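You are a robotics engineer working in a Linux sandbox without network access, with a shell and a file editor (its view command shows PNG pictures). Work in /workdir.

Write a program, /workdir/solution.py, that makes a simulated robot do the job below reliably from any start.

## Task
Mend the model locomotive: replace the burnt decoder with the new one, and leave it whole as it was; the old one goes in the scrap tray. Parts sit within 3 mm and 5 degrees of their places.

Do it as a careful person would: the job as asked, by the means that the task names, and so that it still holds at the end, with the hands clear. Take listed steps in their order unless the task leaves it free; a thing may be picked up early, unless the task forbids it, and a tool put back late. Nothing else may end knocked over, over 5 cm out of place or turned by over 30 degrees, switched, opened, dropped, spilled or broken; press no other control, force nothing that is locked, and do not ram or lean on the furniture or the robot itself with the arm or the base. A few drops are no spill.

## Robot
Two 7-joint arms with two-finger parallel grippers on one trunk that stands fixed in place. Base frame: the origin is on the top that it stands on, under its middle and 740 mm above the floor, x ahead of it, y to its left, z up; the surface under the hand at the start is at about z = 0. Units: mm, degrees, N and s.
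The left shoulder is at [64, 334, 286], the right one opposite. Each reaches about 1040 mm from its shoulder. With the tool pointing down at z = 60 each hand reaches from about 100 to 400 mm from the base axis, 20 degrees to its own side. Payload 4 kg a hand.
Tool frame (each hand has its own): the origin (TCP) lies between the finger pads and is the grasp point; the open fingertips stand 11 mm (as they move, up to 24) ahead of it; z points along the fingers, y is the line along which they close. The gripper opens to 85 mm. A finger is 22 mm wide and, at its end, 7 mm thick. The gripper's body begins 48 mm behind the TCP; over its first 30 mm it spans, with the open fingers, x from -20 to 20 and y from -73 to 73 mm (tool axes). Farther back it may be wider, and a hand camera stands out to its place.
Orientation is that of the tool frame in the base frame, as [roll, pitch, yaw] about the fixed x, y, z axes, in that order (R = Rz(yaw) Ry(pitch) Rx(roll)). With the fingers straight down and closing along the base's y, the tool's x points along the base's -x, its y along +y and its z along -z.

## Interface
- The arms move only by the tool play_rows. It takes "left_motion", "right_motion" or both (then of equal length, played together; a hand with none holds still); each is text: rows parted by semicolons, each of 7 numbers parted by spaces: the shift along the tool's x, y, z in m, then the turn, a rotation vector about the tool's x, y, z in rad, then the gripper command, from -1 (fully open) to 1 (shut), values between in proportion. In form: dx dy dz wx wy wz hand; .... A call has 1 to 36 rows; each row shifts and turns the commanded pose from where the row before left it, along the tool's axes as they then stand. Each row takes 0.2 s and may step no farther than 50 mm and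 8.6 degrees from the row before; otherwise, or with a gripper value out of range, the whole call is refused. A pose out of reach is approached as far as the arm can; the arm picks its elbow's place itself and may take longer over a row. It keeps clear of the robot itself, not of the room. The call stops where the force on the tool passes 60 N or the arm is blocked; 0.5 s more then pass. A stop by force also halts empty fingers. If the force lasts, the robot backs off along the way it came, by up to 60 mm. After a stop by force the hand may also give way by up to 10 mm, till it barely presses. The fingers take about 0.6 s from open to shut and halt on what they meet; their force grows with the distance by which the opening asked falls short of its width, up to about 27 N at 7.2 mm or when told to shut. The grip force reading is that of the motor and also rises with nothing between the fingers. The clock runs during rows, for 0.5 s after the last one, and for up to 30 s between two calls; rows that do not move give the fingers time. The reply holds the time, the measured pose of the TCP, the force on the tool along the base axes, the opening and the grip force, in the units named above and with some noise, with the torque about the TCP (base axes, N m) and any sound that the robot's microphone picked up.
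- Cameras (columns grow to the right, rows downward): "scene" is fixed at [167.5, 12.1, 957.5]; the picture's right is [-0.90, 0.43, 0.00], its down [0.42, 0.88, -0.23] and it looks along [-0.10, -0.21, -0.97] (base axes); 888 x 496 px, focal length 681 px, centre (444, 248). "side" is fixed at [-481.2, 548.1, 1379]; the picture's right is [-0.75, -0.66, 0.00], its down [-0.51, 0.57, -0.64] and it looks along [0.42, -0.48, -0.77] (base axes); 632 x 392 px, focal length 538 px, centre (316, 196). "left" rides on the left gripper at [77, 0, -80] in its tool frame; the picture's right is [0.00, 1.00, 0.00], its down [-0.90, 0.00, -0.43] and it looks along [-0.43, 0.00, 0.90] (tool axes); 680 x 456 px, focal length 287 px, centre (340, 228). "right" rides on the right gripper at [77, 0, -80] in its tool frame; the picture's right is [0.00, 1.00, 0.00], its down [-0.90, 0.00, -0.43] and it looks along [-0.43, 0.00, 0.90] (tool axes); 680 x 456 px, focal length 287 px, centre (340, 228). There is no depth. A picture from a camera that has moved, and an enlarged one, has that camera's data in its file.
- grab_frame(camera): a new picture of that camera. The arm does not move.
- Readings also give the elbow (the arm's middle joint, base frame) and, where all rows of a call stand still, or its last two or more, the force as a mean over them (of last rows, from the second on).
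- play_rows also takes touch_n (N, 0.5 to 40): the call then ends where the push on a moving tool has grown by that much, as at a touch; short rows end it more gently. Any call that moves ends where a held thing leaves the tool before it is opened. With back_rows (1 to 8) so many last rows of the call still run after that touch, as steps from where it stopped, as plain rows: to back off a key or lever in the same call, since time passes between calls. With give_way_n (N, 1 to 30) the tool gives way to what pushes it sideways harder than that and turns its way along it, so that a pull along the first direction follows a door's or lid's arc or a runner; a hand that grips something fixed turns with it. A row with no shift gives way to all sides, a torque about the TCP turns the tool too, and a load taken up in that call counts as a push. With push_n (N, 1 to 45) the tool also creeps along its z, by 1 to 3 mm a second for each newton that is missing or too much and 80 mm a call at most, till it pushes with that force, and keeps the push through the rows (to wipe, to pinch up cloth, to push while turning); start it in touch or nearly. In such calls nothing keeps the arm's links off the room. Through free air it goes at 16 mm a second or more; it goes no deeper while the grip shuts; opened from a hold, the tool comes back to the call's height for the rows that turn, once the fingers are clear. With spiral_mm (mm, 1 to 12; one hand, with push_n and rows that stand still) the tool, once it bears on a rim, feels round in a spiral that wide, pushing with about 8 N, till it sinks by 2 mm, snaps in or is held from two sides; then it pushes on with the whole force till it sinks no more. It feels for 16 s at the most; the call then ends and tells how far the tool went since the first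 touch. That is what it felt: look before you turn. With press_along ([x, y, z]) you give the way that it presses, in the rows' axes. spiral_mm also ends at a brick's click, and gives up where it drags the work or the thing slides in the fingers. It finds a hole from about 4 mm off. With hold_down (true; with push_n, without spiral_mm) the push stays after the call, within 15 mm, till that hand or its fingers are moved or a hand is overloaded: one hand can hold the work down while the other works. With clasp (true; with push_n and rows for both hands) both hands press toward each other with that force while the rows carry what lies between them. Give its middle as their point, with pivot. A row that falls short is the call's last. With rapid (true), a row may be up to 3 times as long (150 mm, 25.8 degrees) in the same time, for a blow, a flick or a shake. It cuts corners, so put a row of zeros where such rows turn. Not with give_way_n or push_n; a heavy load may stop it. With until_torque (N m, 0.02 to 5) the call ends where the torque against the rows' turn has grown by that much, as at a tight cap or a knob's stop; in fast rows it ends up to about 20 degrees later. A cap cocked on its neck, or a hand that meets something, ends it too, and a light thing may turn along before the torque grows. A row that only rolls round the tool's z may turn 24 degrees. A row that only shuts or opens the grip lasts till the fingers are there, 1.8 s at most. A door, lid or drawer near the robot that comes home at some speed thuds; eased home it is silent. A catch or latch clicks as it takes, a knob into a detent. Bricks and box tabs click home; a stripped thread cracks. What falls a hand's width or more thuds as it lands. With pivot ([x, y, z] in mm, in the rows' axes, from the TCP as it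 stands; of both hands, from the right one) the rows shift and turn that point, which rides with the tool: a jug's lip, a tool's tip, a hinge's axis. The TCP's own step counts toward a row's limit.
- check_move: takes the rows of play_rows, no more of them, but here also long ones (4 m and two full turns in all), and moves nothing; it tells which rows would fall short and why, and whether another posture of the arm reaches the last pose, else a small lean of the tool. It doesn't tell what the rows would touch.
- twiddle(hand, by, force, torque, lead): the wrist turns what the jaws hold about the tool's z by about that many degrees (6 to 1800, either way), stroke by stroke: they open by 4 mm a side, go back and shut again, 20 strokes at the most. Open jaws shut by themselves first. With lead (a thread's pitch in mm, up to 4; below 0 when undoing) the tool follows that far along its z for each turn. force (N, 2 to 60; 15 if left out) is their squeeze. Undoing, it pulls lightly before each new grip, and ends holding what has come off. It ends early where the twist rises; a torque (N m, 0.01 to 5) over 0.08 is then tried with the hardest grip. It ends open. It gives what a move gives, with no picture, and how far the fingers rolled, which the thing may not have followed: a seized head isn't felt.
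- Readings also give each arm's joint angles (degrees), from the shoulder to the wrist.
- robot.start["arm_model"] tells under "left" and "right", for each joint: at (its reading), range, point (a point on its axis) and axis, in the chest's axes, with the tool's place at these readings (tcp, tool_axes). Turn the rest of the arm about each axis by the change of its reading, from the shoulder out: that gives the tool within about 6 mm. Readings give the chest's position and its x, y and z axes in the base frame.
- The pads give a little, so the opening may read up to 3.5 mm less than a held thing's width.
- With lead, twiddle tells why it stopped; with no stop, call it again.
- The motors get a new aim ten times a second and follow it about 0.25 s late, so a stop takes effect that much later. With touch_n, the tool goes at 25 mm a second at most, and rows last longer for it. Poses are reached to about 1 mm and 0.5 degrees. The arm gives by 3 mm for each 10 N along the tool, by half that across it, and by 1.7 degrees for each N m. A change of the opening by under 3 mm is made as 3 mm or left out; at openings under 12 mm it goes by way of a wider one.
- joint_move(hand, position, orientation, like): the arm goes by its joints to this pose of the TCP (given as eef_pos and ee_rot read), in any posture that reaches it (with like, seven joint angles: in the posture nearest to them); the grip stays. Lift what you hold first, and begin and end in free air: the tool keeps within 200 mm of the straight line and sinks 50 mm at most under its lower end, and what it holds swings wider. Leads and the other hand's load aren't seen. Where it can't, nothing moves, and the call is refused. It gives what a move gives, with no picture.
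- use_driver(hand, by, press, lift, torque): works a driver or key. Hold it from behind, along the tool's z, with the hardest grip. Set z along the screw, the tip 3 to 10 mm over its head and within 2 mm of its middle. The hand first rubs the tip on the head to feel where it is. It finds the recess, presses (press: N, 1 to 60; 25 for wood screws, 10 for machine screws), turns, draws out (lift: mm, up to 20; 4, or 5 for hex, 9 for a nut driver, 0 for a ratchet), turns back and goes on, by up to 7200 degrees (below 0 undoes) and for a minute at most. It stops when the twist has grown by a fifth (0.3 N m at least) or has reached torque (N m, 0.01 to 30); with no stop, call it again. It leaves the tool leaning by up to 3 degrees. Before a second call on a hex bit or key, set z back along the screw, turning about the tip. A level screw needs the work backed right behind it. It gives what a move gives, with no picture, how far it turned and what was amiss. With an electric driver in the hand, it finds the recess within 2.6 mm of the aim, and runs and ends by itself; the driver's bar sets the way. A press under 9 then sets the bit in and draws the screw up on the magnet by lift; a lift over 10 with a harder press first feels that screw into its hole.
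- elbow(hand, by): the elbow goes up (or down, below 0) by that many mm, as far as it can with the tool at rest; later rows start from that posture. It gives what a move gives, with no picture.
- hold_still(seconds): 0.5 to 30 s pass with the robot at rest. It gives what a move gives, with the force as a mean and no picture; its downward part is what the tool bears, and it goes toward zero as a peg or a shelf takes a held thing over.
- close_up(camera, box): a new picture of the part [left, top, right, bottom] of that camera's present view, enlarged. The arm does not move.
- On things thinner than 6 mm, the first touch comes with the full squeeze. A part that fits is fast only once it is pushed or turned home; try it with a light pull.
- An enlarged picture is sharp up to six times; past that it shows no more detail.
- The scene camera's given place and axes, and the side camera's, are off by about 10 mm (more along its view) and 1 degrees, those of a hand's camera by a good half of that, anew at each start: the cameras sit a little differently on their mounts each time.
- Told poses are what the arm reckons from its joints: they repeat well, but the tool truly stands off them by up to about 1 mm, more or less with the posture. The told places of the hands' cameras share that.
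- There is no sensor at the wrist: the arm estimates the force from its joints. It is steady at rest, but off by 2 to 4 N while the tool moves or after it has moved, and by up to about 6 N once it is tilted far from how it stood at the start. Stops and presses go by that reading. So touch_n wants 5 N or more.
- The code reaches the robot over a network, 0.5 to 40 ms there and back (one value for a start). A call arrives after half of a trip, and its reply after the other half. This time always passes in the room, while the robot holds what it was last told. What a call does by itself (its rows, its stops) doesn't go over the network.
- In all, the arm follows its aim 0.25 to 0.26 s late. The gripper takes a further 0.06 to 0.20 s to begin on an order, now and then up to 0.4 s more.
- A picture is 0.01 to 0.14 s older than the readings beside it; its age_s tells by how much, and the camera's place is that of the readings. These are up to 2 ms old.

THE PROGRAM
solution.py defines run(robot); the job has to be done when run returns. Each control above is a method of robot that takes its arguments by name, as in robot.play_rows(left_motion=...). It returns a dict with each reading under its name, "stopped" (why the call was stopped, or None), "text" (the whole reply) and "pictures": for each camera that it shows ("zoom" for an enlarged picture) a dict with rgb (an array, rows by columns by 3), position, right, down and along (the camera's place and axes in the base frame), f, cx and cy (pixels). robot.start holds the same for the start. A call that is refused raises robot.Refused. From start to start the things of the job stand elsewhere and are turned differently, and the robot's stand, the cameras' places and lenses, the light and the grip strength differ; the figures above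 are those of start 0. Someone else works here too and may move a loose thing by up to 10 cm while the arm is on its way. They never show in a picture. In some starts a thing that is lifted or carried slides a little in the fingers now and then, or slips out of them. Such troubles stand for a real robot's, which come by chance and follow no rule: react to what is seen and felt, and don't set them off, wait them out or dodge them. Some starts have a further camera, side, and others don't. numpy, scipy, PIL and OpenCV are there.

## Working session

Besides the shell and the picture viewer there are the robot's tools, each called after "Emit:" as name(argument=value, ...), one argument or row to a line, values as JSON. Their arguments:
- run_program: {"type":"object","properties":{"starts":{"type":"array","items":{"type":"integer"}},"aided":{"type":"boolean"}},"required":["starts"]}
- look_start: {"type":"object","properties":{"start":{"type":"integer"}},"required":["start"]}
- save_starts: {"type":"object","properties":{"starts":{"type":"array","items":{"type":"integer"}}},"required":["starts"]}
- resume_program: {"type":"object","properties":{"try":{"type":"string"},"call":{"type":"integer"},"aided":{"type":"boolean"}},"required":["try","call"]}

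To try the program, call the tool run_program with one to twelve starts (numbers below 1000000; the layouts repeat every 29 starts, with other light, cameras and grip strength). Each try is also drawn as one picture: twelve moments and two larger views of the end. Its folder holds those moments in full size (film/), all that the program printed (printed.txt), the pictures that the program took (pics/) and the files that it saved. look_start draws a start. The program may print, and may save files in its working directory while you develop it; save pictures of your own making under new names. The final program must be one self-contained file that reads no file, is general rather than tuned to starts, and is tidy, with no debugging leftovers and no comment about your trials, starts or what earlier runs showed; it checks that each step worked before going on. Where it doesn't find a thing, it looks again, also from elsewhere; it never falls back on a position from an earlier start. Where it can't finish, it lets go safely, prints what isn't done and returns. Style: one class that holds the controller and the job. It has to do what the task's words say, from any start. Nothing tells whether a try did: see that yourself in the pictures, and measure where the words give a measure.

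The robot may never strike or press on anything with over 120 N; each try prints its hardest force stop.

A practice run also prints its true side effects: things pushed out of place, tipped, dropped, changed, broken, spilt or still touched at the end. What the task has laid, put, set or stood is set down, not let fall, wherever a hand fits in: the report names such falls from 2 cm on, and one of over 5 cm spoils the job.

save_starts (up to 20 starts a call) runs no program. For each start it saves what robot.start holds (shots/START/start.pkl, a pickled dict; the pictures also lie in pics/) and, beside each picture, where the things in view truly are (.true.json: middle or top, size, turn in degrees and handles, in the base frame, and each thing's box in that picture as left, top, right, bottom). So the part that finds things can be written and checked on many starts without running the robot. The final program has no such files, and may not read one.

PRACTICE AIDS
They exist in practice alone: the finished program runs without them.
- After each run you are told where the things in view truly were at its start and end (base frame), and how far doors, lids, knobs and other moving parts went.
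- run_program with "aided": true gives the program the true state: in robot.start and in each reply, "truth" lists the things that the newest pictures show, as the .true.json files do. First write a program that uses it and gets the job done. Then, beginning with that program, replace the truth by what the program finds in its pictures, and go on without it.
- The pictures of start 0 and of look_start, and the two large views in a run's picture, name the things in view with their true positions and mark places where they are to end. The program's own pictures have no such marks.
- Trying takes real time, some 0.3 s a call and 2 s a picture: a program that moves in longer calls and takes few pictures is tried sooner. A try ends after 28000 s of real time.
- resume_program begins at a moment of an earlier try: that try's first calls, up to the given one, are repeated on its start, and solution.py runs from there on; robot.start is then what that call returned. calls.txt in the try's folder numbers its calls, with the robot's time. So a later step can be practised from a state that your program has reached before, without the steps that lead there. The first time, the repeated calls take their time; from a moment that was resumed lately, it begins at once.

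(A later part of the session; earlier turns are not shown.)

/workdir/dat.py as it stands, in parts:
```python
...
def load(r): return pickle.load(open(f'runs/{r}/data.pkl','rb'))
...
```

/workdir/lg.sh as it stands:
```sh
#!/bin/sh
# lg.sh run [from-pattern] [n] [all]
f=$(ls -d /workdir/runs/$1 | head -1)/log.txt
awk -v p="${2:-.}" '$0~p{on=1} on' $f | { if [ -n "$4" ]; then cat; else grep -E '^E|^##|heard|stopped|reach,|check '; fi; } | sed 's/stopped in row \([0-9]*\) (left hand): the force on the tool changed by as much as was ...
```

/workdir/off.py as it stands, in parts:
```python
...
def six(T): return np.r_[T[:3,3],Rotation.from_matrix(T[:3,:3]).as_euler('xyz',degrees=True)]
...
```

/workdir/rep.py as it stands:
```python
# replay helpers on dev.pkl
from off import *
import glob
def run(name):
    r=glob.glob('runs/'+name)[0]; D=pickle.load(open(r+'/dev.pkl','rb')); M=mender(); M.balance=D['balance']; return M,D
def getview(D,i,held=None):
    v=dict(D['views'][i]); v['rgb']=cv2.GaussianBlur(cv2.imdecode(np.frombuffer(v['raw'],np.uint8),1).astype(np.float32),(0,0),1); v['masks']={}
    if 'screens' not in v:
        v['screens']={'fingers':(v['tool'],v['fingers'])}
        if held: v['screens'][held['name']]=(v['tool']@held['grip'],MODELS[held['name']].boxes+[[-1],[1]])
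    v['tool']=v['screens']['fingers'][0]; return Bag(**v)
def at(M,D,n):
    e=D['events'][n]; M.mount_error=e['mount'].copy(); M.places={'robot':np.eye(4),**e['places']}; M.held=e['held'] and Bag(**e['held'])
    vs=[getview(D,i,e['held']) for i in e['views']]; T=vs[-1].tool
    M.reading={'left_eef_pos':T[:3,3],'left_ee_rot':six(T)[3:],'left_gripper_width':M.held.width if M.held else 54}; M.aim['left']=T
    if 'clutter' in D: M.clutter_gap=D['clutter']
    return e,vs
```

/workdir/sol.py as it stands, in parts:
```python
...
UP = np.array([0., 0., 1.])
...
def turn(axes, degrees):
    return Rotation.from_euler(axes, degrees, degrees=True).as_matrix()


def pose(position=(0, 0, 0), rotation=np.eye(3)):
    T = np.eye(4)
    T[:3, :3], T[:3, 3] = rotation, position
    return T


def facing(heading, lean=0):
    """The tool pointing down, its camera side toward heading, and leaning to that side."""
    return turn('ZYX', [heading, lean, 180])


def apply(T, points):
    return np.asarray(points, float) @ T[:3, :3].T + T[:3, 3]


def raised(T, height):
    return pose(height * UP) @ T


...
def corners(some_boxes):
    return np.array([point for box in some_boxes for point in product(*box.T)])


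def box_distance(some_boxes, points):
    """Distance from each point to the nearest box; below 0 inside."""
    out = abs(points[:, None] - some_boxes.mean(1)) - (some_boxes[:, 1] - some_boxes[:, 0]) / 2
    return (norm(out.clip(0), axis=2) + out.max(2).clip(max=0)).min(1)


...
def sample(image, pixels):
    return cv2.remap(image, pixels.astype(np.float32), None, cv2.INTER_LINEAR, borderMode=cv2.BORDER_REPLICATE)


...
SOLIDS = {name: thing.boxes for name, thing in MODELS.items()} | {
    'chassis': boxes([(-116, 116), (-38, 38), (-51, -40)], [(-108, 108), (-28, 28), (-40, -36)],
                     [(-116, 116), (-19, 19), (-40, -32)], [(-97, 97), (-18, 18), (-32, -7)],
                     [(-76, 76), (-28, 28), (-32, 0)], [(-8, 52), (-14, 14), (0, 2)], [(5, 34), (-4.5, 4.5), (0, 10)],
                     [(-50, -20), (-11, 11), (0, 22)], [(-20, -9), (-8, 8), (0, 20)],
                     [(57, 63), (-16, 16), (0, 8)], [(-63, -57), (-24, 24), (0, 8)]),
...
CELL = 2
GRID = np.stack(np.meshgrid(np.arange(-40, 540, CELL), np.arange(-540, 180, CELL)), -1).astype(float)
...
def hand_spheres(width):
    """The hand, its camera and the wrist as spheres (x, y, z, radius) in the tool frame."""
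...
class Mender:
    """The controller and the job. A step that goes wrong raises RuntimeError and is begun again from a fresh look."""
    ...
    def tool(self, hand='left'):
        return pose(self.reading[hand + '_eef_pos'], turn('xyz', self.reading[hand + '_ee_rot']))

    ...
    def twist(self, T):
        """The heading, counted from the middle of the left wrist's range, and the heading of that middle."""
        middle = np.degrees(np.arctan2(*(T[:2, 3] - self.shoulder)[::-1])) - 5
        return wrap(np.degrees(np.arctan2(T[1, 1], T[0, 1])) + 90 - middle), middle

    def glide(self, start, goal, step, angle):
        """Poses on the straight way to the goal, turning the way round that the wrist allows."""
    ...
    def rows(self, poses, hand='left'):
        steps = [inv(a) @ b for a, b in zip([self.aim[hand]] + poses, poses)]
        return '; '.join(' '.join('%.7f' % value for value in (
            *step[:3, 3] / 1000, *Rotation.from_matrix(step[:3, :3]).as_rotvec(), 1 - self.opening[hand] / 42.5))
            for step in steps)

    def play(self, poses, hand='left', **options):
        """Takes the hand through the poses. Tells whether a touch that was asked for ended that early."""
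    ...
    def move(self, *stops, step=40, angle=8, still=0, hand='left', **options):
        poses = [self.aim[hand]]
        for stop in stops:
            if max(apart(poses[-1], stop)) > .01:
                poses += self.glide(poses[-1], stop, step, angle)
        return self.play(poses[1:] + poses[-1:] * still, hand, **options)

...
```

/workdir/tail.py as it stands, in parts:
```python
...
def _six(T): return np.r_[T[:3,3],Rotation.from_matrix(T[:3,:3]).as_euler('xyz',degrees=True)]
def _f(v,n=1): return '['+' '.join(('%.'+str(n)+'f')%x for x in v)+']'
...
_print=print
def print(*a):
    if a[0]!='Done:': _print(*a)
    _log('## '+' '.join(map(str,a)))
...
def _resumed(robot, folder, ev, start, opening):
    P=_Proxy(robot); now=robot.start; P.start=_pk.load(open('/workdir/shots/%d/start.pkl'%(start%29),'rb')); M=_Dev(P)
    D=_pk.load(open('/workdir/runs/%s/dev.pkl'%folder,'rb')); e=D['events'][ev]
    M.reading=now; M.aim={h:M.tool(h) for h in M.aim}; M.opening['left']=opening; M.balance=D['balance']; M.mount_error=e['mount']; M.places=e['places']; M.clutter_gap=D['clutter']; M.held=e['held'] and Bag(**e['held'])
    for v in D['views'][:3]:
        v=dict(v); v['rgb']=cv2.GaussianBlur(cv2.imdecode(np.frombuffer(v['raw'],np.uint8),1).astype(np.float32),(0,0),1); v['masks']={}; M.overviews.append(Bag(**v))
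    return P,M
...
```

Emit:
resume_program(
  try="020_start15",
  call=56,
  aided=true,
)

```text
start 15: the program ran to its end; ended at 100 s after 2 calls; force stops 0; side effects: lc burnt is still touched; picture: runs/021_start15/film.png
truly, at the start (base frame, mm): new decoder middle [98.0, -66.0, 10.0], turned 88.0 degrees; locomotive shell middle [180.0, -220.0, 79.0], turned -90.0 degrees; scrap top [70.0, -163.0, 4.0], turned -99.0 degrees; locomotive leaflet middle [406.0, -173.0, 133.0], turned -89.0 degrees; wiring chart middle [469.0, 295.0, 145.0], turned -90.0 degrees; locomotive chassis middle [180.0, -220.0, 46.0], turned -90.0 degrees
truly, at the end (base frame, mm): new decoder middle [98.0, -66.0, 10.0], turned 88.0 degrees; locomotive shell middle [247.0, -26.0, 29.0], turned -75.0 degrees; scrap top [70.0, -163.0, 4.0], turned -99.0 degrees; locomotive chassis middle [181.0, -220.0, 46.0], turned -90.0 degrees; scrap tray middle [70.0, -163.0, 11.0], turned -99.0 degrees; antistatic pad middle [160.0, -55.0, 6.0], turned -90.0 degrees; locomotive leaflet middle [406.0, -173.0, 133.0], turned -89.0 degrees; blue plug middle [179.0, 80.0, 7.0], turned -90.0 degrees; blue lead middle [65.0, 109.0, 3.0]; blue plug middle [179.0, 138.0, 7.0], turned -90.0 degrees
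.6]
right_ee_rot: [-180.0, 0.0, 179.9]
right_wrist_force: [-1.4, 0.6, -1.1]
right_mean force: [-1.35, 0.72, -1.23]
right_torque: [-0.25, -0.2, -0.04]
right_gripper_width: 85.0
right_gripper_force: 0.0
right_joint angles: [76.0, 10.5, 118.8, 81.8, -9.5, 103.2, -139.0]
right_elbow: [93.9, -254.1, 697.9]
left joints allow a turn about the tool's z of: [30.0, -180.0]
chest position: [-0.1, 0.0, 286.0]
chest axes: [[1.0, 0.0, 0.0], [0.0, 1.0, 0.0], [0.0, 0.0, 1.0]]
0.0006779 0.0000000 0.0000534 -0.0000000 -0.0261799 0.0000000 1.0000000; 0.0006790 -0.0000000 0.0000356 -0.0000000 -0.0261799 -0.0000000 1.0000000; 0.0006797 0.0000000 0.0000178 0.0000000 -0.0261799 0.0000000 1.0000000; 0.0006800 -0.0000000 0.0000000 -0.0000000 -0.0261799 -0.0000000 1.0000000; 0.0006797 -0.0000000 -0.0000178 -0.0000000 -0.0261799 0.0000000 1.0000000; 0.0006790 -0.0000000 -0.0000356 -0.0000000 -0.0261799 0.0000000 1.0000000
time_s: 98.7
left_eef_pos: [180.6, -241.7, 85.5]
left_ee_rot: [-180.0, 1.2, -90.2]
left_wrist_force: [0.4, -2.7, -0.8]
left_torque: [0.22, 0.16, -0.01]
left_gripper_width: 17.9
left_gripper_force: 27.1
left_joint angles: [56.4, 59.5, -48.9, 70.0, 43.7, 70.2, -15.5]
left_elbow: [264.9, 34.2, 504.0]
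right_eef_pos: [329.9, -449.4, 459.6]
right_ee_rot: [-180.0, 0.0, 179.9]
right_wrist_force: [-1.3, 0.8, -1.2]
right_torque: [-0.29, -0.18, -0.04]
right_gripper_width: 85.0
right_gripper_force: 0.1
right_joint angles: [76.0, 10.5, 118.8, 81.8, -9.5, 103.2, -139.0]
right_elbow: [93.9, -254.1, 697.9]
left joints allow a turn about the tool's z of: [30.0, 0.0]
chest position: [-0.1, 0.0, 286.0]
chest axes: [[1.0, 0.0, 0.0], [0.0, 1.0, 0.0], [0.0, 0.0, 1.0]]
time_s: 99.8
left_eef_pos: [180.6, -241.6, 85.5]
left_ee_rot: [-180.0, 1.2, -90.2]
left_wrist_force: [0.4, -2.6, -0.8]
left_mean force: [0.41, -2.68, -0.78]
left_torque: [0.21, 0.16, -0.01]
left_gripper_width: 17.9
left_gripper_force: 26.2
left_joint angles: [56.4, 59.5, -48.9, 70.0, 43.8, 70.2, -15.5]
left_elbow: [264.9, 34.2, 504.0]
right_eef_pos: [329.9, -449.4, 459.6]
right_ee_rot: [-180.0, 0.0, 179.9]
right_wrist_force: [-1.3, 0.7, -1.3]
right_mean force: [-1.31, 0.75, -1.26]
right_torque: [-0.27, -0.19, -0.04]
right_gripper_width: 85.0
right_gripper_force: 0.1
right_joint angles: [76.0, 10.5, 118.8, 81.8, -9.5, 103.2, -139.0]
right_elbow: [93.9, -254.1, 697.9]
left joints allow a turn about the tool's z of: [30.0, 0.0]
chest position: [-0.1, 0.0, 286.0]
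chest axes: [[1.0, 0.0, 0.0], [0.0, 1.0, 0.0], [0.0, 0.0, 1.0]]
```

```bash
cd /workdir && python -c "
import pickle
s=pickle.load(open('shots/0/start.pkl','rb')); print(s['arm_model']['left']['range'])
"; cat > x3.py <<'E'

def run(robot):
    P,M=_resumed(robot,'020_start15',15,15,0)
    def show(t): _print(t,_f(_six(M.tool())),M.reading['left_joint angles'],[l for l in M.reading['text'].split('\n') if not l.startswith(('left_','right_','chest','time'))])
    show('start')
    start=M.aim['left']
    pivot=pose([0,0,26]); goal=M.aim['left']@pivot@pose(rotation=turn('y',-9))@inv(pivot)
    poses=M.glide(M.aim['left'],goal,40,1.5001)
    _print(robot.check_move(left_motion=M.rows(poses))['text'][:600])
    for p in poses:
        M.play([p]); show('row')
E
cat sol.py tail.py x3.py > solution.py
```

```text
[[-175.0, 175.0], [-126.0, 126.0], [-175.0, 175.0], [2.0, 145.0], [-175.0, 175.0], [-117.0, 117.0], [-175.0, 175.0]]
```

Emit:
resume_program(
  try="020_start15",
  call=56,
  aided=true,
)

```text
start 15: the program ran to its end; ended at 101 s after 7 calls; force stops 0; side effects: lc burnt is still touched; picture: runs/022_start15/film.png
truly, at the start (base frame, mm): new decoder middle [98.0, -66.0, 10.0], turned 88.0 degrees; locomotive shell middle [180.0, -220.0, 79.0], turned -90.0 degrees; scrap top [70.0, -163.0, 4.0], turned -99.0 degrees; locomotive leaflet middle [406.0, -173.0, 133.0], turned -89.0 degrees; wiring chart middle [469.0, 295.0, 145.0], turned -90.0 degrees; locomotive chassis middle [180.0, -220.0, 46.0], turned -90.0 degrees
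truly, at the end (base frame, mm): new decoder middle [98.0, -66.0, 10.0], turned 88.0 degrees; locomotive shell middle [247.0, -26.0, 29.0], turned -75.0 degrees; burnt decoder middle [181.0, -240.0, 64.0], turned -90.0 degrees; scrap top [70.0, -163.0, 4.0], turned -99.0 degrees; locomotive chassis middle [181.0, -220.0, 46.0], turned -90.0 degrees; scrap tray middle [70.0, -163.0, 11.0], turned -99.0 degrees; antistatic pad middle [160.0, -55.0, 6.0], turned -90.0 degrees; locomotive leaflet middle [406.0, -173.0, 133.0], turned -89.0 degrees; blue plug middle [179.0, 80.0, 7.0], turned -90.0 degrees; blue lead middle [65.0, 109.0, 3.0]; blue plug middle [179.0, 138.0, 7.0], turned -90.0 degrees
start [180.6 -241.3 85.6 -180.0 -0.1 -90.2] [55.6, 58.8, -49.2, 72.0, 44.2, 68.1, -16.2] ["left joints allow a turn about the tool's z of: [30.0, -180.0]"]
every row is in reach
row [180.6 -241.7 85.5 -180.0 1.2 -90.2] [56.4, 59.5, -48.9, 70.0, 43.7, 70.2, -15.5] ["left joints allow a turn about the tool's z of: [30.0, 0.0]"]
row [180.6 -241.7 85.5 -180.0 1.2 -90.2] [56.4, 59.5, -48.9, 70.0, 43.7, 70.2, -15.5] ["left joints allow a turn about the tool's z of: [30.0, 0.0]"]
row [180.6 -241.7 85.5 -180.0 1.2 -90.2] [56.4, 59.5, -48.9, 70.0, 43.8, 70.2, -15.5] ["left joints allow a turn about the tool's z of: [30.0, 0.0]"]
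row [180.6 -241.6 85.5 -180.0 1.2 -90.2] [56.4, 59.5, -48.9, 70.0, 43.8, 70.2, -15.5] ["left joints allow a turn about the tool's z of: [30.0, 0.0]"]
row [180.5 -241.6 85.5 -180.0 1.2 -90.2] [56.4, 59.5, -48.9, 70.0, 43.8, 70.2, -15.5] ["left joints allow a turn about the tool's z of: [30.0, 0.0]"]
row [180.5 -241.6 85.5 -180.0 1.2 -90.2] [56.4, 59.5, -48.9, 70.0, 43.8, 70.2, -15.5] ["left joints allow a turn about the tool's z of: [30.0, 0.0]"]
```

```bash
cd /workdir
ls runs/020_start15/film | head -20; python - <<'E'
import cv2,numpy as np,glob
a=cv2.imread('/workdir/start0/pics/000_side.png'); f=sorted(glob.glob('/workdir/runs/020_start15/film/*'))
b=cv2.imread(f[1]); print(a.shape,b.shape)
a=cv2.resize(a,(900,558)); b=cv2.resize(b,(int(558*b.shape[1]/b.shape[0]),558))
cv2.imwrite('/workdir/v/t.png',np.hstack([a,b]))
import pickle
for s in range(29):
    d=pickle.load(open('/workdir/shots/%d/start.pkl'%s,'rb')); print(s,d['right_joint angles'],d['right_eef_pos'],d['left_joint angles'],np.round(d['arm_model']['left']['point'][0]))
E
```

```text
00_0s.png
01_30s.png
02_64s.png
03_88s.png
04_112s.png
05_146s.png
06_203s.png
07_256s.png
08_323s.png
09_402s.png
10_495s.png
11_594s.png
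(392, 632, 3) (400, 640, 3)
0 [-96.7, -28.2, -52.4, 112.8, -22.0, 85.7, -130.3] [283.2, -361.9, 318.4] [41.6, 37.6, -10.4, 51.2, 6.3, 91.7, 130.3] [  60.  330. -128.]
1 [27.9, 19.3, 62.5, 95.8, -17.6, 75.7, -142.5] [436.2, -450.8, 292.2] [35.4, 32.2, -12.5, 49.5, 6.7, 98.9, 135.0] [  60.  330. -128.]
2 [-52.6, -5.7, -22.2, 101.0, -2.2, 84.3, -149.3] [300.7, -452.5, 363.3] [45.7, 36.0, 3.6, 41.9, -2.2, 102.1, 136.8] [  60.  330. -128.]
3 [-82.3, -22.9, -40.5, 111.5, -14.7, 86.6, -134.8] [256.5, -381.9, 341.1] [34.1, 31.2, -13.3, 55.3, 6.8, 94.1, 135.0] [  60.  330. -128.]
4 [-14.7, 1.7, 10.4, 102.7, -0.4, 75.6, -154.7] [350.1, -462.2, 319.1] [48.2, 36.1, 9.1, 43.5, -5.4, 100.6, 138.1] [  60.  330. -128.]
5 [-95.7, -26.6, -53.0, 118.5, -21.4, 79.1, -130.1] [274.2, -369.5, 288.3] [45.3, 35.5, 3.5, 42.9, -2.1, 101.7, 137.1] [  60.  330. -128.]
6 [-54.0, -6.6, -21.5, 99.1, -2.3, 87.0, -147.3] [293.1, -457.6, 377.6] [46.3, 30.2, 13.3, 52.4, -6.7, 98.1, 144.2] [  60.  330. -128.]
7 [-27.4, -2.7, -7.3, 97.5, -0.3, 85.0, -159.8] [336.1, -427.3, 370.1] [46.9, 37.6, 4.1, 39.0, -2.6, 103.5, 135.8] [  60.  330. -128.]
8 [-95.3, -26.3, -55.6, 114.8, -21.9, 81.4, -134.0] [290.4, -357.5, 301.9] [41.1, 30.4, 1.8, 51.7, -0.9, 97.9, 140.4] [  60.  330. -128.]
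9 [-24.5, -2.2, -5.7, 95.6, -0.2, 86.6, -161.3] [341.1, -422.8, 377.4] [46.8, 37.4, 4.1, 39.4, -2.5, 103.3, 135.9] [  60.  330. -128.]
10 [27.7, 13.8, 64.8, 84.2, -12.4, 89.8, -143.6] [414.7, -470.9, 381.3] [44.8, 34.8, 3.2, 44.1, -1.9, 101.2, 137.5] [  60.  330. -128.]
11 [-82.6, -22.5, -42.0, 116.4, -15.1, 81.1, -134.8] [254.6, -382.7, 312.8] [47.1, 37.8, 4.2, 38.6, -2.6, 103.7, 135.7] [  60.  330. -128.]
12 [23.5, 12.7, 57.1, 86.2, -10.7, 86.9, -146.3] [417.7, -466.9, 367.3] [35.3, 31.6, -11.6, 50.5, 6.1, 98.5, 135.7] [  60.  330. -128.]
13 [-97.3, -28.8, -49.3, 107.1, -21.6, 92.4, -129.2] [282.7, -362.5, 353.6] [45.7, 35.9, 3.6, 42.0, -2.2, 102.1, 136.8] [  60.  330. -128.]
14 [29.7, 16.0, 66.9, 83.3, -14.7, 90.3, -143.7] [427.2, -459.3, 379.4] [46.0, 33.0, 7.7, 50.3, -4.2, 96.9, 139.9] [  60.  330. -128.]
15 [45.4, 22.6, 87.4, 101.4, -23.0, 78.5, -133.5] [401.3, -438.2, 297.5] [31.8, 30.5, -16.1, 55.5, 8.1, 94.9, 135.0] [  60.  330. -128.]
16 [-95.0, -25.8, -56.3, 116.1, -21.6, 79.7, -134.5] [288.7, -358.1, 294.1] [45.6, 33.2, 6.6, 50.1, -3.6, 96.8, 139.4] [  60.  330. -128.]
17 [-0.1, 2.3, 22.6, 96.5, -0.9, 81.4, -157.2] [368.5, -450.0, 349.3] [47.0, 34.6, 7.9, 47.4, -4.5, 98.3, 138.8] [  60.  330. -128.]
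18 [-32.3, -3.4, -4.0, 114.3, -0.2, 69.0, -151.7] [297.1, -455.0, 284.1] [47.0, 31.4, 13.3, 50.4, -6.9, 98.8, 143.3] [  60.  330. -128.]
19 [25.8, 12.8, 61.8, 85.0, -11.3, 88.9, -144.3] [411.7, -472.8, 378.2] [43.7, 33.4, 2.8, 46.5, -1.5, 100.1, 138.4] [  60.  330. -128.]
20 [-83.1, -21.0, -47.7, 118.8, -15.7, 76.1, -138.8] [267.3, -373.8, 290.6] [35.6, 32.0, -11.8, 50.5, 6.3, 98.0, 135.2] [  60.  330. -128.]
21 [26.5, 18.2, 61.2, 96.9, -16.6, 74.7, -142.1] [429.8, -457.7, 289.7] [43.7, 33.0, 3.4, 47.3, -1.8, 99.7, 139.0] [  60.  330. -128.]
22 [-96.3, -27.5, -55.9, 109.4, -22.5, 87.1, -135.2] [300.3, -348.2, 328.5] [41.3, 37.3, -11.0, 48.3, 6.6, 94.7, 130.5] [  60.  330. -128.]
23 [38.3, 15.8, 77.3, 86.7, -15.4, 89.6, -141.3] [410.9, -455.2, 376.4] [41.4, 30.0, 2.8, 53.8, -1.4, 96.3, 140.9] [  60.  330. -128.]
24 [-82.2, -22.9, -40.6, 106.7, -14.7, 91.0, -136.3] [262.5, -377.4, 366.3] [46.6, 37.1, 4.3, 40.0, -2.7, 103.0, 136.2] [  60.  330. -128.]
25 [26.9, 18.2, 60.7, 95.2, -16.4, 76.2, -143.5] [434.9, -451.5, 297.4] [47.3, 37.7, 1.7, 48.6, -1.0, 93.7, 134.0] [  60.  330. -128.]
26 [-82.5, -22.9, -41.5, 109.8, -15.0, 87.9, -136.1] [262.1, -377.5, 348.6] [41.6, 38.4, -12.0, 41.2, 7.5, 100.9, 130.4] [  60.  330. -128.]
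27 [25.0, 14.6, 60.8, 95.3, -13.0, 77.8, -142.3] [410.8, -473.3, 314.3] [46.2, 36.6, 3.8, 40.8, -2.3, 102.7, 136.4] [  60.  330. -128.]
28 [-13.8, -1.0, 2.7, 100.8, 0.0, 80.2, -163.5] [350.6, -415.2, 343.4] [34.7, 31.7, -13.1, 53.8, 6.9, 95.2, 134.8] [  60.  330. -128.]
```

View /workdir/v/t.png

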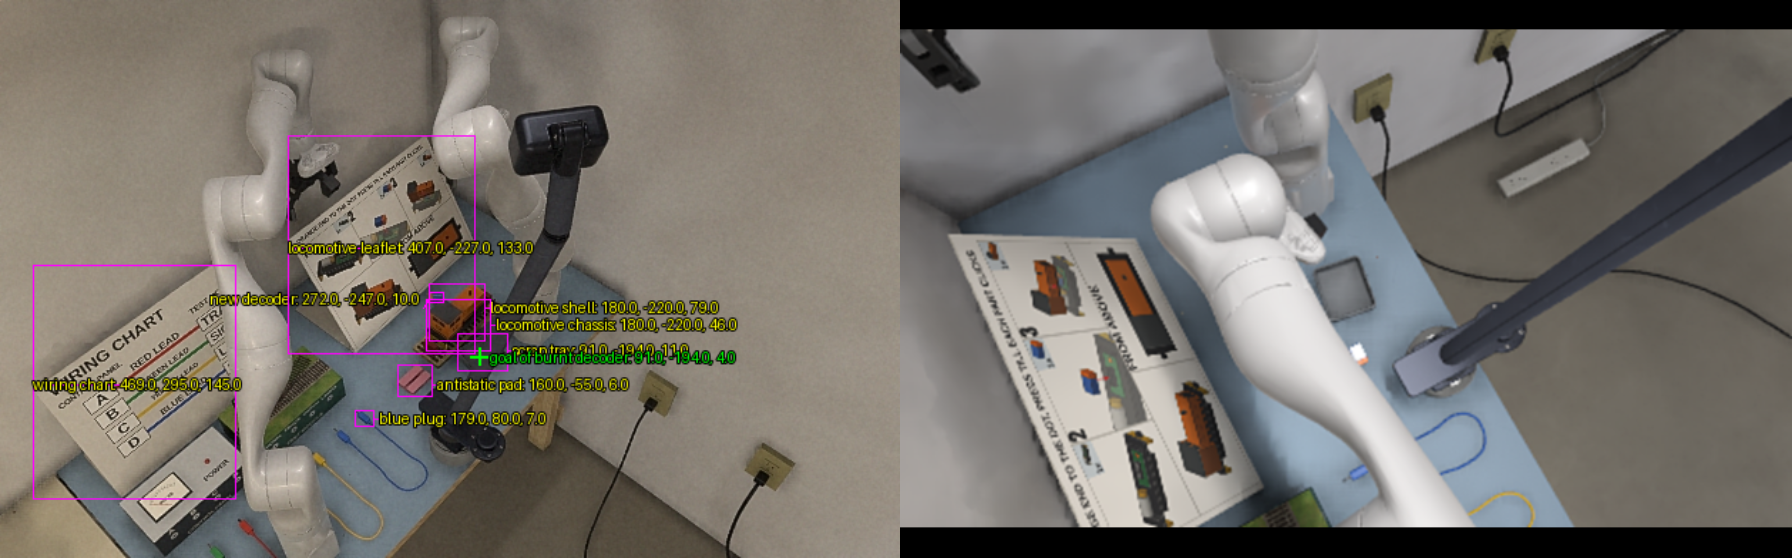

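```bash
cd /workdir && cat > x3.py <<'E'

def run(robot):
    P,M=_resumed(robot,'020_start15',15,15,0)
    def show(t): _print(t,_f(_six(M.tool())),M.reading['left_wrist_force'],M.reading['right_elbow'],M.reading['right_joint angles'],[l for l in M.reading['text'].split('\n') if not l.startswith(('left_','right_','chest','time'))])
    show('start')
    pivot=pose([0,0,26]); goal=M.aim['left']@pivot@pose(rotation=turn('y',9))@inv(pivot)
    for p in M.glide(M.aim['left'],goal,40,3.1):
        M.move(p,angle=1.5); show('rock')
    for i in range(4):
        M.move(pose(M.places['chassis'][:3,0]*-.25+2*UP)@M.aim['left'],step=.7); show('pull')
    M.move(raised(M.aim['left'],25),step=10); show('lift')
    for by in (150,150):
        M.reading=robot.elbow(hand='right',by=by); show('elbow')
E
cat sol.py tail.py x3.py > solution.py
```

```text
(no output)
```

Emit:
resume_program(
  try="020_start15",
  call=56,
  aided=true,
)

```text
start 15: the program ran to its end; ended at 108 s after 10 calls; force stops 0; side effects: lc burnt is still touched; picture: runs/023_start15/film.png
truly, at the start (base frame, mm): new decoder middle [98.0, -66.0, 10.0], turned 88.0 degrees; locomotive shell middle [180.0, -220.0, 79.0], turned -90.0 degrees; scrap top [70.0, -163.0, 4.0], turned -99.0 degrees; locomotive leaflet middle [406.0, -173.0, 133.0], turned -89.0 degrees; wiring chart middle [469.0, 295.0, 145.0], turned -90.0 degrees; locomotive chassis middle [180.0, -220.0, 46.0], turned -90.0 degrees
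truly, at the end (base frame, mm): new decoder middle [98.0, -66.0, 10.0], turned 88.0 degrees; locomotive shell middle [247.0, -26.0, 29.0], turned -75.0 degrees; burnt decoder middle [181.0, -237.0, 97.0], turned -90.0 degrees; scrap top [70.0, -163.0, 4.0], turned -99.0 degrees; locomotive chassis middle [181.0, -219.0, 46.0], turned -90.0 degrees; scrap tray middle [70.0, -163.0, 11.0], turned -99.0 degrees; antistatic pad middle [160.0, -55.0, 6.0], turned -90.0 degrees; locomotive leaflet middle [406.0, -173.0, 133.0], turned -89.0 degrees; blue plug middle [179.0, 80.0, 7.0], turned -90.0 degrees; blue lead middle [65.0, 109.0, 3.0]; blue plug middle [179.0, 138.0, 7.0], turned -90.0 degrees
start [180.6 -241.3 85.6 -180.0 -0.1 -90.2] [-1.9, -1.3, -0.6] [93.9, -254.1, 697.9] [76.0, 10.5, 118.8, 81.8, -9.5, 103.2, -139.0] ["left joints allow a turn about the tool's z of: [30.0, -180.0]"]
rock [180.5 -239.6 85.8 -179.9 -3.0 -90.2] [-1.8, -3.3, -0.4] [93.9, -254.1, 697.9] [76.0, 10.5, 118.8, 81.8, -9.5, 103.2, -139.0] ["left joints allow a turn about the tool's z of: [200.0, -210.0]"]
rock [180.7 -238.4 86.5 -179.9 -5.7 -90.2] [-1.2, -2.6, 1.5] [93.9, -254.1, 697.9] [76.0, 10.5, 118.8, 81.8, -9.5, 103.2, -139.0] ["left joints allow a turn about the tool's z of: [210.0, -220.0]"]
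rock [180.9 -236.4 87.1 179.9 -9.2 -90.1] [-1.5, -3.3, 3.0] [93.9, -254.1, 697.9] [76.0, 10.5, 118.8, 81.8, -9.5, 103.2, -139.0] ["left joints allow a turn about the tool's z of: [210.0, -220.0]"]
pull [180.9 -236.5 87.1 179.9 -9.1 -90.1] [-0.6, -2.9, 0.8] [93.9, -254.1, 697.9] [76.0, 10.5, 118.8, 81.8, -9.5, 103.2, -139.0] ["left joints allow a turn about the tool's z of: [210.0, -220.0]"]
pull [180.9 -236.0 87.9 179.9 -9.0 -90.1] [-0.1, -2.2, -2.2] [93.9, -254.1, 697.9] [76.0, 10.5, 118.8, 81.8, -9.5, 103.2, -139.0] ["left joints allow a turn about the tool's z of: [210.0, -220.0]"]
pull [181.0 -235.6 92.2 179.9 -9.2 -90.1] [-0.8, -2.1, -0.2] [93.9, -254.1, 697.9] [76.0, 10.5, 118.8, 81.8, -9.5, 103.2, -139.0] ["left joints allow a turn about the tool's z of: [210.0, -220.0]", 'heard: pop']
pull [180.8 -235.1 94.0 179.9 -9.1 -90.1] [0.2, -1.5, -1.1] [93.9, -254.1, 697.9] [76.0, 10.5, 118.8, 81.8, -9.5, 103.2, -139.0] ["left joints allow a turn about the tool's z of: [210.0, -220.0]"]
lift [181.2 -235.3 119.2 -180.0 -9.1 -90.1] [0.1, -1.3, -0.8] [93.9, -254.1, 697.9] [76.0, 10.5, 118.8, 81.8, -9.5, 103.2, -139.0] ["left joints allow a turn about the tool's z of: [210.0, -220.0]"]
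elbow [181.1 -235.1 118.8 -180.0 -9.1 -90.1] [0.1, -1.4, -0.7] [72.9, -280.8, 704.0] [93.3, 5.9, 128.8, 81.6, -4.8, 102.1, -145.5] ['right hand out of reach, approached as far as the arm can: row 1']
elbow [181.1 -235.1 118.8 -180.0 -9.1 -90.1] [0.1, -1.3, -0.7] [73.2, -280.2, 703.9] [93.3, 6.0, 128.7, 81.6, -4.8, 102.1, -145.5] ['right hand out of reach, approached as far as the arm can: row 1']
```

```bash
cd /workdir && cat runs/*/log.txt | grep ' check ' | sed 's/.*(row [0-9]*: //; s/; short by.*//; s/[0-9.]\+ mm.*//' | sort | uniq -c | sort -rn | head; cat runs/*/log.txt | grep -v ' check ' | grep -o 'left hand [a-z ,]*\|stopped in row [0-9]* (left hand): [a-z ]*' | sed 's/row [0-9]*//' | sort | uniq -c | sort -rn | head
```

```text
    849 the arm would meet the robot's body
    646 the arm would meet the other arm
     23 joint 4 at its end (1 is at the shoulder)
      2 joint 4, 7 at its end (1 is at the shoulder)
     18 stopped in  (left hand): the force on the tool changed by as much as was asked
     11 stopped in  (left hand): it sank and bears again
      4 stopped in  (left hand): the held thing left the tool
```

```bash
cd /workdir && ./lg.sh 020_start14 'Done: plugging' 40 all | cut -c1-230; grep 'left the tool' runs/020_start14/log.txt | cut -c1-700
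```

```text
## Done: plugging the new in
149   t226 p9 [152.4 28.6 152.6] [-180.0 0.2 -0.3] F[0.1 -0.2 -1.6] w53.6  
152   t230 p14 [152.2 28.6 152.3] [179.9 0.0 -90.3] F[-0.9 0.7 -1.1] w53.6  
E35 search shell [143.8 28.5 0.4 1.0 0.2 0.1] v[36, 37] like 0.89 cpu 3 tr[144, 28, 29] y0.0 t0
## pick shell w38 tool [147 28 28 -179 0 0]
155   t237 p15 [146.9 26.8 89.3] [-179.0 0.2 0.2] F[-0.7 -0.4 -0.2] w53.6  
E36 track shell [144.0 28.3 0.2 0.2 0.3 0.2] v[38] share 0.92 tr[144, 28, 29] y0.0 t0
157   t238 p2 [146.8 27.0 89.3] [-179.7 0.5 0.2] F[-0.5 0.2 -0.9] w53.6  
158   t242 p17 [146.1 29.3 28.2] [-179.7 0.5 0.2] F[-0.2 0.0 -1.1] w53.6 T7 
E37 track shell [144.3 27.9 0.1 -0.1 0.4 0.4] v[39] share 0.87 tr[144, 28, 29] y0.0 t0
160   t242 p2 [146.6 28.4 28.1] [179.9 0.3 0.5] F[-1.1 0.4 -0.7] w53.6  
161   t243 p2 [146.6 28.5 27.9] [-180.0 0.3 0.5] F[-1.1 0.4 -0.7] w53.6  
162   t244 p2 [147.6 28.9 28.1] [-180.0 0.3 0.5] F[-1.3 0.7 -0.7] w53.6  
163   t245 p2 [147.9 28.0 28.1] [-180.0 0.3 0.5] F[-0.3 0.3 -0.5] w53.6  
164   t247 p1 [147.5 28.0 28.2] [-180.0 0.3 0.5] F[-0.4 1.4 -1.1] w38.0  
165   t249 p6 [147.4 27.3 61.3] [179.8 0.2 0.4] F[-0.7 0.3 0.7] w0.0  stopped in row 6 (left hand): the held thing left the tool
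## Setback in putting the shell back on: stopped in row 6 (left hand): the held thing left the tool
166   t250 p2 [147.4 27.1 61.2] [179.8 0.3 0.4] F[-0.8 -0.3 -0.2] w0.0  
167   t250 p5 [147.7 27.5 75.6] [179.8 0.3 0.4] F[-0.2 1.2 -2.7] w0.0  stopped in row 2 (left hand): the held thing left the tool
## ep=10)
    ~~~~~~~~~^^^^^^^^^^^^^^^^^^^^^^^^^^^^^^^^^^^^^^^^^^^^^^^^^^^^^^^^^^^^^^^^^^^^^^^^^^^^^^^^^
  File "solution.py", line 299, in move
    return self.play(poses[1:] + poses[-1:] * still, hand, **options)
           ~~~~~~~~~^^^^^^^^^^^^^^^^^^^^^^^^^^^^^^^^^^^^^^^^^^^^^^^^^
  File "solution.py", line 291, in play
    raise RuntimeError(stopped or 'a pose was out of reach')
RuntimeError: stopped in row 2 (left hand): the held thing left the tool

165   t249 p6 [147.4 27.3 61.3] [179.8 0.2 0.4] F[-0.7 0.3 0.7] w0.0  stopped in row 6 (left hand): the held thing left the tool; the commanded pose is now the measured one
## Setback in putting the shell back on: stopped in row 6 (left hand): the held thing left the tool; the commanded pose is now the measured one
167   t250 p5 [147.7 27.5 75.6] [179.8 0.3 0.4] F[-0.2 1.2 -2.7] w0.0  stopped in row 2 (left hand): the held thing left the tool; the commanded pose is now the measured one
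RuntimeError: stopped in row 2 (left hand): the held thing left the tool; the commanded pose is now the measured one
```

```bash
cd /workdir && ./lg.sh 020_start10 'Done: plugging' 14; cat > t14.py <<'E'
from rep import *
M,D=run('020_start10')
ev=[i for i,e in enumerate(D['events']) if e['name']=='shell' and e['what']=='search'][-1]
e,vs=at(M,D,ev); M.places['shell']=e['T']; print(ev,six(e['T']).round(1))
for heading in (0,180):
  for lean in (0,10,-10,20,-20):
    T=e['T']@pose([3,0,28],facing(heading,lean)); sp=hand_spheres(54); pts=apply(T,sp[:,:3]); out=[]
    for n,p in M.places.items():
        if n=='shell': continue
        g=box_distance(SOLIDS[n],apply(inv(p),pts))-sp[:,3]
        if g.min()<10: out.append((n,g.min().round(1)))
    c=sample(M.clutter_gap,(pts[None,:,:2]-GRID[0,0])/CELL)[0]; g=np.maximum(c,pts[:,2]-75)-sp[:,3]
    print(heading,lean,out,'clutter',g.min().round(1),pts[g.argmin()].round(0),round(M.twist(T)[0]))
im=np.uint8(np.clip(M.clutter_gap*8,0,200)); im=cv2.cvtColor(im,cv2.COLOR_GRAY2BGR)
for n,p in M.places.items():
    for b in SOLIDS[n]:
        u=(apply(p,corners([b]))[:,:2]-GRID[0,0])/CELL; cv2.polylines(im,[cv2.convexHull(np.int32(u))],True,(0,0,255))
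im=cv2.resize(im[::-1,::-1].transpose(1,0,2).copy(),None,fx=2,fy=2)
v=cv2.imdecode(np.frombuffer(D['views'][e['views'][0]]['raw'],np.uint8),1)[:,:,::-1]; v=cv2.resize(v,(865,580))
cv2.imwrite('v/t.png',np.hstack([im,v]))
E
python t14.py
```

```text
## Done: plugging the new in
E29 search shell [279.2 -3.2 0.4 1.1 0.4 14.8] v[29, 30] like 0.89 cpu 3 tr[279, -4, 29] y15.0 t0
## pick shell w38 tool [282 -3 28 -179 0 15]
E30 track shell [279.8 -3.4 0.4 1.1 0.4 14.6] v[31] share 0.04 tr[356, -16, 29] y18.0 t0
## Setback in putting the shell back on: the shell is not where it was
E31 search shell [403.3 18.8 34.4 -88.0 15.6 -162.3] v[32, 33] like 0.84 cpu 3 tr[356, -16, 29] y18.0 t0
## Setback in putting the shell back on: the shell lies so that the hand cannot take it
E32 search shell [354.7 -15.7 2.1 0.9 1.8 17.8] v[34, 35] like 0.89 cpu 4 tr[356, -16, 29] y18.0 t0
## Setback in putting the shell back on: the shell lies so that the hand cannot take it
E33 search shell [356.1 -15.7 1.4 0.2 0.3 17.9] v[36, 37] like 0.90 cpu 4 tr[356, -16, 29] y18.0 t0
## Setback in putting the shell back on: the shell lies so that the hand cannot take it
E34 search shell [356.1 -15.8 1.5 0.1 0.2 17.9] v[38, 39] like 0.91 cpu 4 tr[356, -16, 29] y18.0 t0
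## Setback in putting the shell back on: the shell lies so that the hand cannot take it
## Not done: putting the shell back on
34 [ 3.561e+02 -1.580e+01  1.500e+00  1.000e-01  2.000e-01  1.790e+01]
0 0 [('leaflet', np.float64(-18.5))] clutter 15.8 [349.  40.  80.] 72
0 10 [('leaflet', np.float64(-15.0))] clutter 13.1 [357.  43.  78.] 72
0 -10 [('leaflet', np.float64(-21.8))] clutter 17.2 [335.  39. 106.] 72
0 20 [('leaflet', np.float64(-11.6))] clutter 10.0 [372.  51.  99.] 72
0 -20 [('leaflet', np.float64(-25.1))] clutter 21.1 [323.  35. 104.] 72
180 0 [('leaflet', np.float64(-18.5))] clutter 15.8 [349.  40.  80.] -108
180 10 [('leaflet', np.float64(-21.8))] clutter 17.2 [335.  39. 106.] -108
180 -10 [('leaflet', np.float64(-15.0))] clutter 13.1 [357.  43.  78.] -108
180 20 [('leaflet', np.float64(-25.1))] clutter 21.1 [323.  35. 104.] -108
180 -20 [('leaflet', np.float64(-11.6))] clutter 10.0 [372.  51.  99.] -108
```

View /workdir/v/t.png

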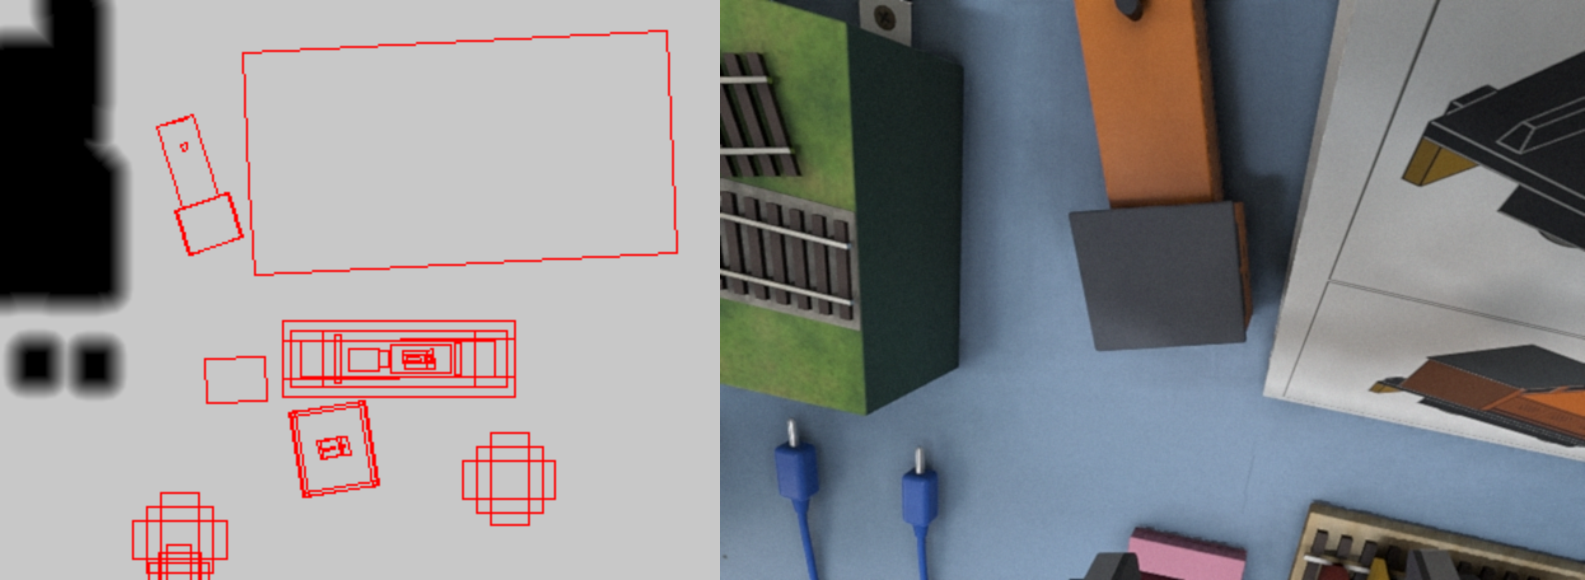

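```bash
cd /workdir
cat > x3.py <<'E'

def run(robot):
    M=Mender(robot)
    def show(t): _print(t,M.reading['right_elbow'],M.reading['right_joint angles'],M.reading['right_wrist_force'])
    M.move(pose((350,-420,470),facing(180)),hand='right'); show('a')
    for h in (200,220,240):
        M.play([pose((350,-420,470),facing(h-20+5*i)) for i in range(1,5)],'right')
    show('b')
    for i in range(2):
        M.reading=robot.elbow(hand='right',by=150); show('e')
E
cat sol.py tail.py x3.py > solution.py
```

```text
(no output)
```

Emit:
run_program(
  starts=[0,15,23,18],
  aided=true,
)

```text
start 0: the program ran to its end; ended at 7 s after 6 calls; force stops 0; side effects: none; picture: runs/024_start0/film.png
truly, at the start (base frame, mm): new decoder middle [272.0, -247.0, 10.0], turned 47.0 degrees; locomotive shell middle [180.0, -220.0, 79.0], turned -90.0 degrees; scrap top [91.0, -194.0, 4.0], turned 78.0 degrees; locomotive leaflet middle [407.0, -227.0, 133.0], turned -88.0 degrees; locomotive chassis middle [180.0, -220.0, 46.0], turned -90.0 degrees; scrap tray middle [91.0, -194.0, 11.0], turned 78.0 degrees; antistatic pad middle [160.0, -55.0, 6.0], turned -90.0 degrees; wiring chart middle [469.0, 295.0, 145.0], turned -90.0 degrees; blue plug middle [179.0, 80.0, 7.0], turned -90.0 degrees
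truly, at the end (base frame, mm): new decoder middle [272.0, -247.0, 10.0], turned 47.0 degrees; locomotive shell middle [180.0, -220.0, 79.0], turned -90.0 degrees; scrap top [91.0, -194.0, 4.0], turned 78.0 degrees; locomotive leaflet middle [407.0, -227.0, 133.0], turned -88.0 degrees; locomotive chassis middle [180.0, -220.0, 46.0], turned -90.0 degrees; antistatic pad middle [160.0, -55.0, 6.0], turned -90.0 degrees; wiring chart middle [469.0, 295.0, 145.0], turned -90.0 degrees; blue plug middle [179.0, 80.0, 7.0], turned -90.0 degrees
a [111.1, -234.9, 693.0] [-124.3, -13.9, -81.5, 75.2, -14.3, 106.5, -141.2] [0.7, -0.6, -1.4]
b [78.0, -285.9, 704.1] [-126.9, -5.4, -97.9, 75.2, -5.6, 104.3, -92.2] [0.5, 1.3, -0.2]
e [77.1, -286.1, 704.1] [-126.8, -5.4, -97.9, 75.2, -5.6, 104.3, -92.3] [0.5, 1.3, -0.2]
e [78.0, -286.1, 704.0] [-126.8, -5.4, -97.9, 75.2, -5.6, 104.3, -92.3] [0.5, 1.3, -0.1]

start 15: the program ran to its end; ended at 7 s after 6 calls; force stops 0; side effects: none; picture: runs/024_start15/film.png
truly, at the start (base frame, mm): new decoder middle [98.0, -66.0, 10.0], turned 88.0 degrees; locomotive shell middle [180.0, -220.0, 79.0], turned -90.0 degrees; scrap top [70.0, -163.0, 4.0], turned -99.0 degrees; locomotive leaflet middle [406.0, -173.0, 133.0], turned -89.0 degrees; wiring chart middle [469.0, 295.0, 145.0], turned -90.0 degrees; locomotive chassis middle [180.0, -220.0, 46.0], turned -90.0 degrees
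truly, at the end (base frame, mm): new decoder middle [98.0, -66.0, 10.0], turned 88.0 degrees; locomotive shell middle [180.0, -220.0, 79.0], turned -90.0 degrees; scrap top [70.0, -163.0, 4.0], turned -99.0 degrees; locomotive leaflet middle [406.0, -173.0, 133.0], turned -89.0 degrees; wiring chart middle [469.0, 295.0, 145.0], turned -90.0 degrees
a [113.2, -231.0, 692.1] [69.3, 14.6, 112.6, 78.7, -14.1, 106.3, -140.3] [-1.2, 0.6, -0.2]
b [78.0, -283.1, 704.0] [85.9, 5.7, 115.2, 78.4, -5.5, 104.1, -91.9] [-2.1, 1.1, -0.1]
e [78.0, -283.1, 704.0] [85.8, 5.8, 115.2, 78.5, -5.6, 104.1, -92.0] [-1.9, 1.1, -0.5]
e [78.0, -283.1, 704.0] [85.8, 5.8, 115.2, 78.5, -5.6, 104.1, -92.0] [-1.9, 1.1, -0.4]

start 23: the program ran to its end; ended at 8 s after 6 calls; force stops 0; side effects: none; picture: runs/024_start23/film.png
truly, at the start (base frame, mm): new decoder middle [226.0, -75.0, 10.0], turned -133.0 degrees; locomotive shell middle [180.0, -220.0, 79.0], turned -90.0 degrees; scrap top [74.0, -160.0, 4.0], turned -180.0 degrees; locomotive leaflet middle [386.0, -172.0, 133.0], turned -89.0 degrees; wiring chart middle [469.0, 295.0, 145.0], turned -90.0 degrees
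truly, at the end (base frame, mm): new decoder middle [226.0, -75.0, 10.0], turned -133.0 degrees; locomotive shell middle [180.0, -220.0, 79.0], turned -90.0 degrees; scrap top [74.0, -160.0, 4.0], turned -180.0 degrees; locomotive leaflet middle [386.0, -172.0, 133.0], turned -89.0 degrees; wiring chart middle [469.0, 295.0, 145.0], turned -90.0 degrees
a [47.0, -371.9, 704.0] [61.1, -6.7, 69.8, 78.5, 6.6, 103.5, -169.9] [1.2, -3.2, 0.1]
b [50.0, -444.9, 691.1] [80.0, -16.7, 72.7, 78.4, 16.3, 106.1, -123.1] [0.1, 0.5, 0.1]
e [52.1, -354.9, 706.0] [51.9, -4.2, 64.8, 78.4, 3.7, 103.5, -106.2] [-1.8, -0.4, 1.2]
e [52.1, -354.9, 706.0] [52.0, -4.2, 64.8, 78.4, 3.7, 103.5, -106.2] [-1.8, -0.5, 1.1]

start 18: the program ran to its end; ended at 7 s after 6 calls; force stops 0; side effects: none; picture: runs/024_start18/film.png
truly, at the start (base frame, mm): new decoder middle [244.0, -43.0, 10.0], turned -99.0 degrees; locomotive shell middle [180.0, -220.0, 79.0], turned -90.0 degrees; scrap top [75.0, -176.0, 4.0], turned 55.0 degrees; locomotive leaflet middle [412.0, -281.0, 133.0], turned -86.0 degrees; locomotive chassis middle [180.0, -220.0, 46.0], turned -90.0 degrees; wiring chart middle [469.0, 295.0, 145.0], turned -90.0 degrees
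truly, at the end (base frame, mm): new decoder middle [244.0, -43.0, 10.0], turned -99.0 degrees; locomotive shell middle [180.0, -220.0, 79.0], turned -90.0 degrees; scrap top [75.0, -176.0, 4.0], turned 55.0 degrees; locomotive leaflet middle [412.0, -281.0, 133.0], turned -86.0 degrees; wiring chart middle [469.0, 295.0, 145.0], turned -90.0 degrees
a [55.8, -334.1, 707.2] [-26.3, -0.1, -8.8, 76.8, 0.1, 103.3, -162.6] [-1.8, -0.3, 0.8]
b [55.0, -334.1, 707.0] [-25.6, -0.3, -7.9, 76.8, -0.1, 103.2, -102.4] [-0.3, 2.8, 1.2]
e [55.0, -334.1, 707.0] [-25.6, -0.2, -8.0, 76.8, -0.1, 103.2, -102.5] [-0.5, 2.6, 0.7]
e [55.0, -334.1, 707.0] [-25.6, -0.2, -8.0, 76.8, -0.1, 103.2, -102.5] [-0.5, 2.6, 0.6]
```

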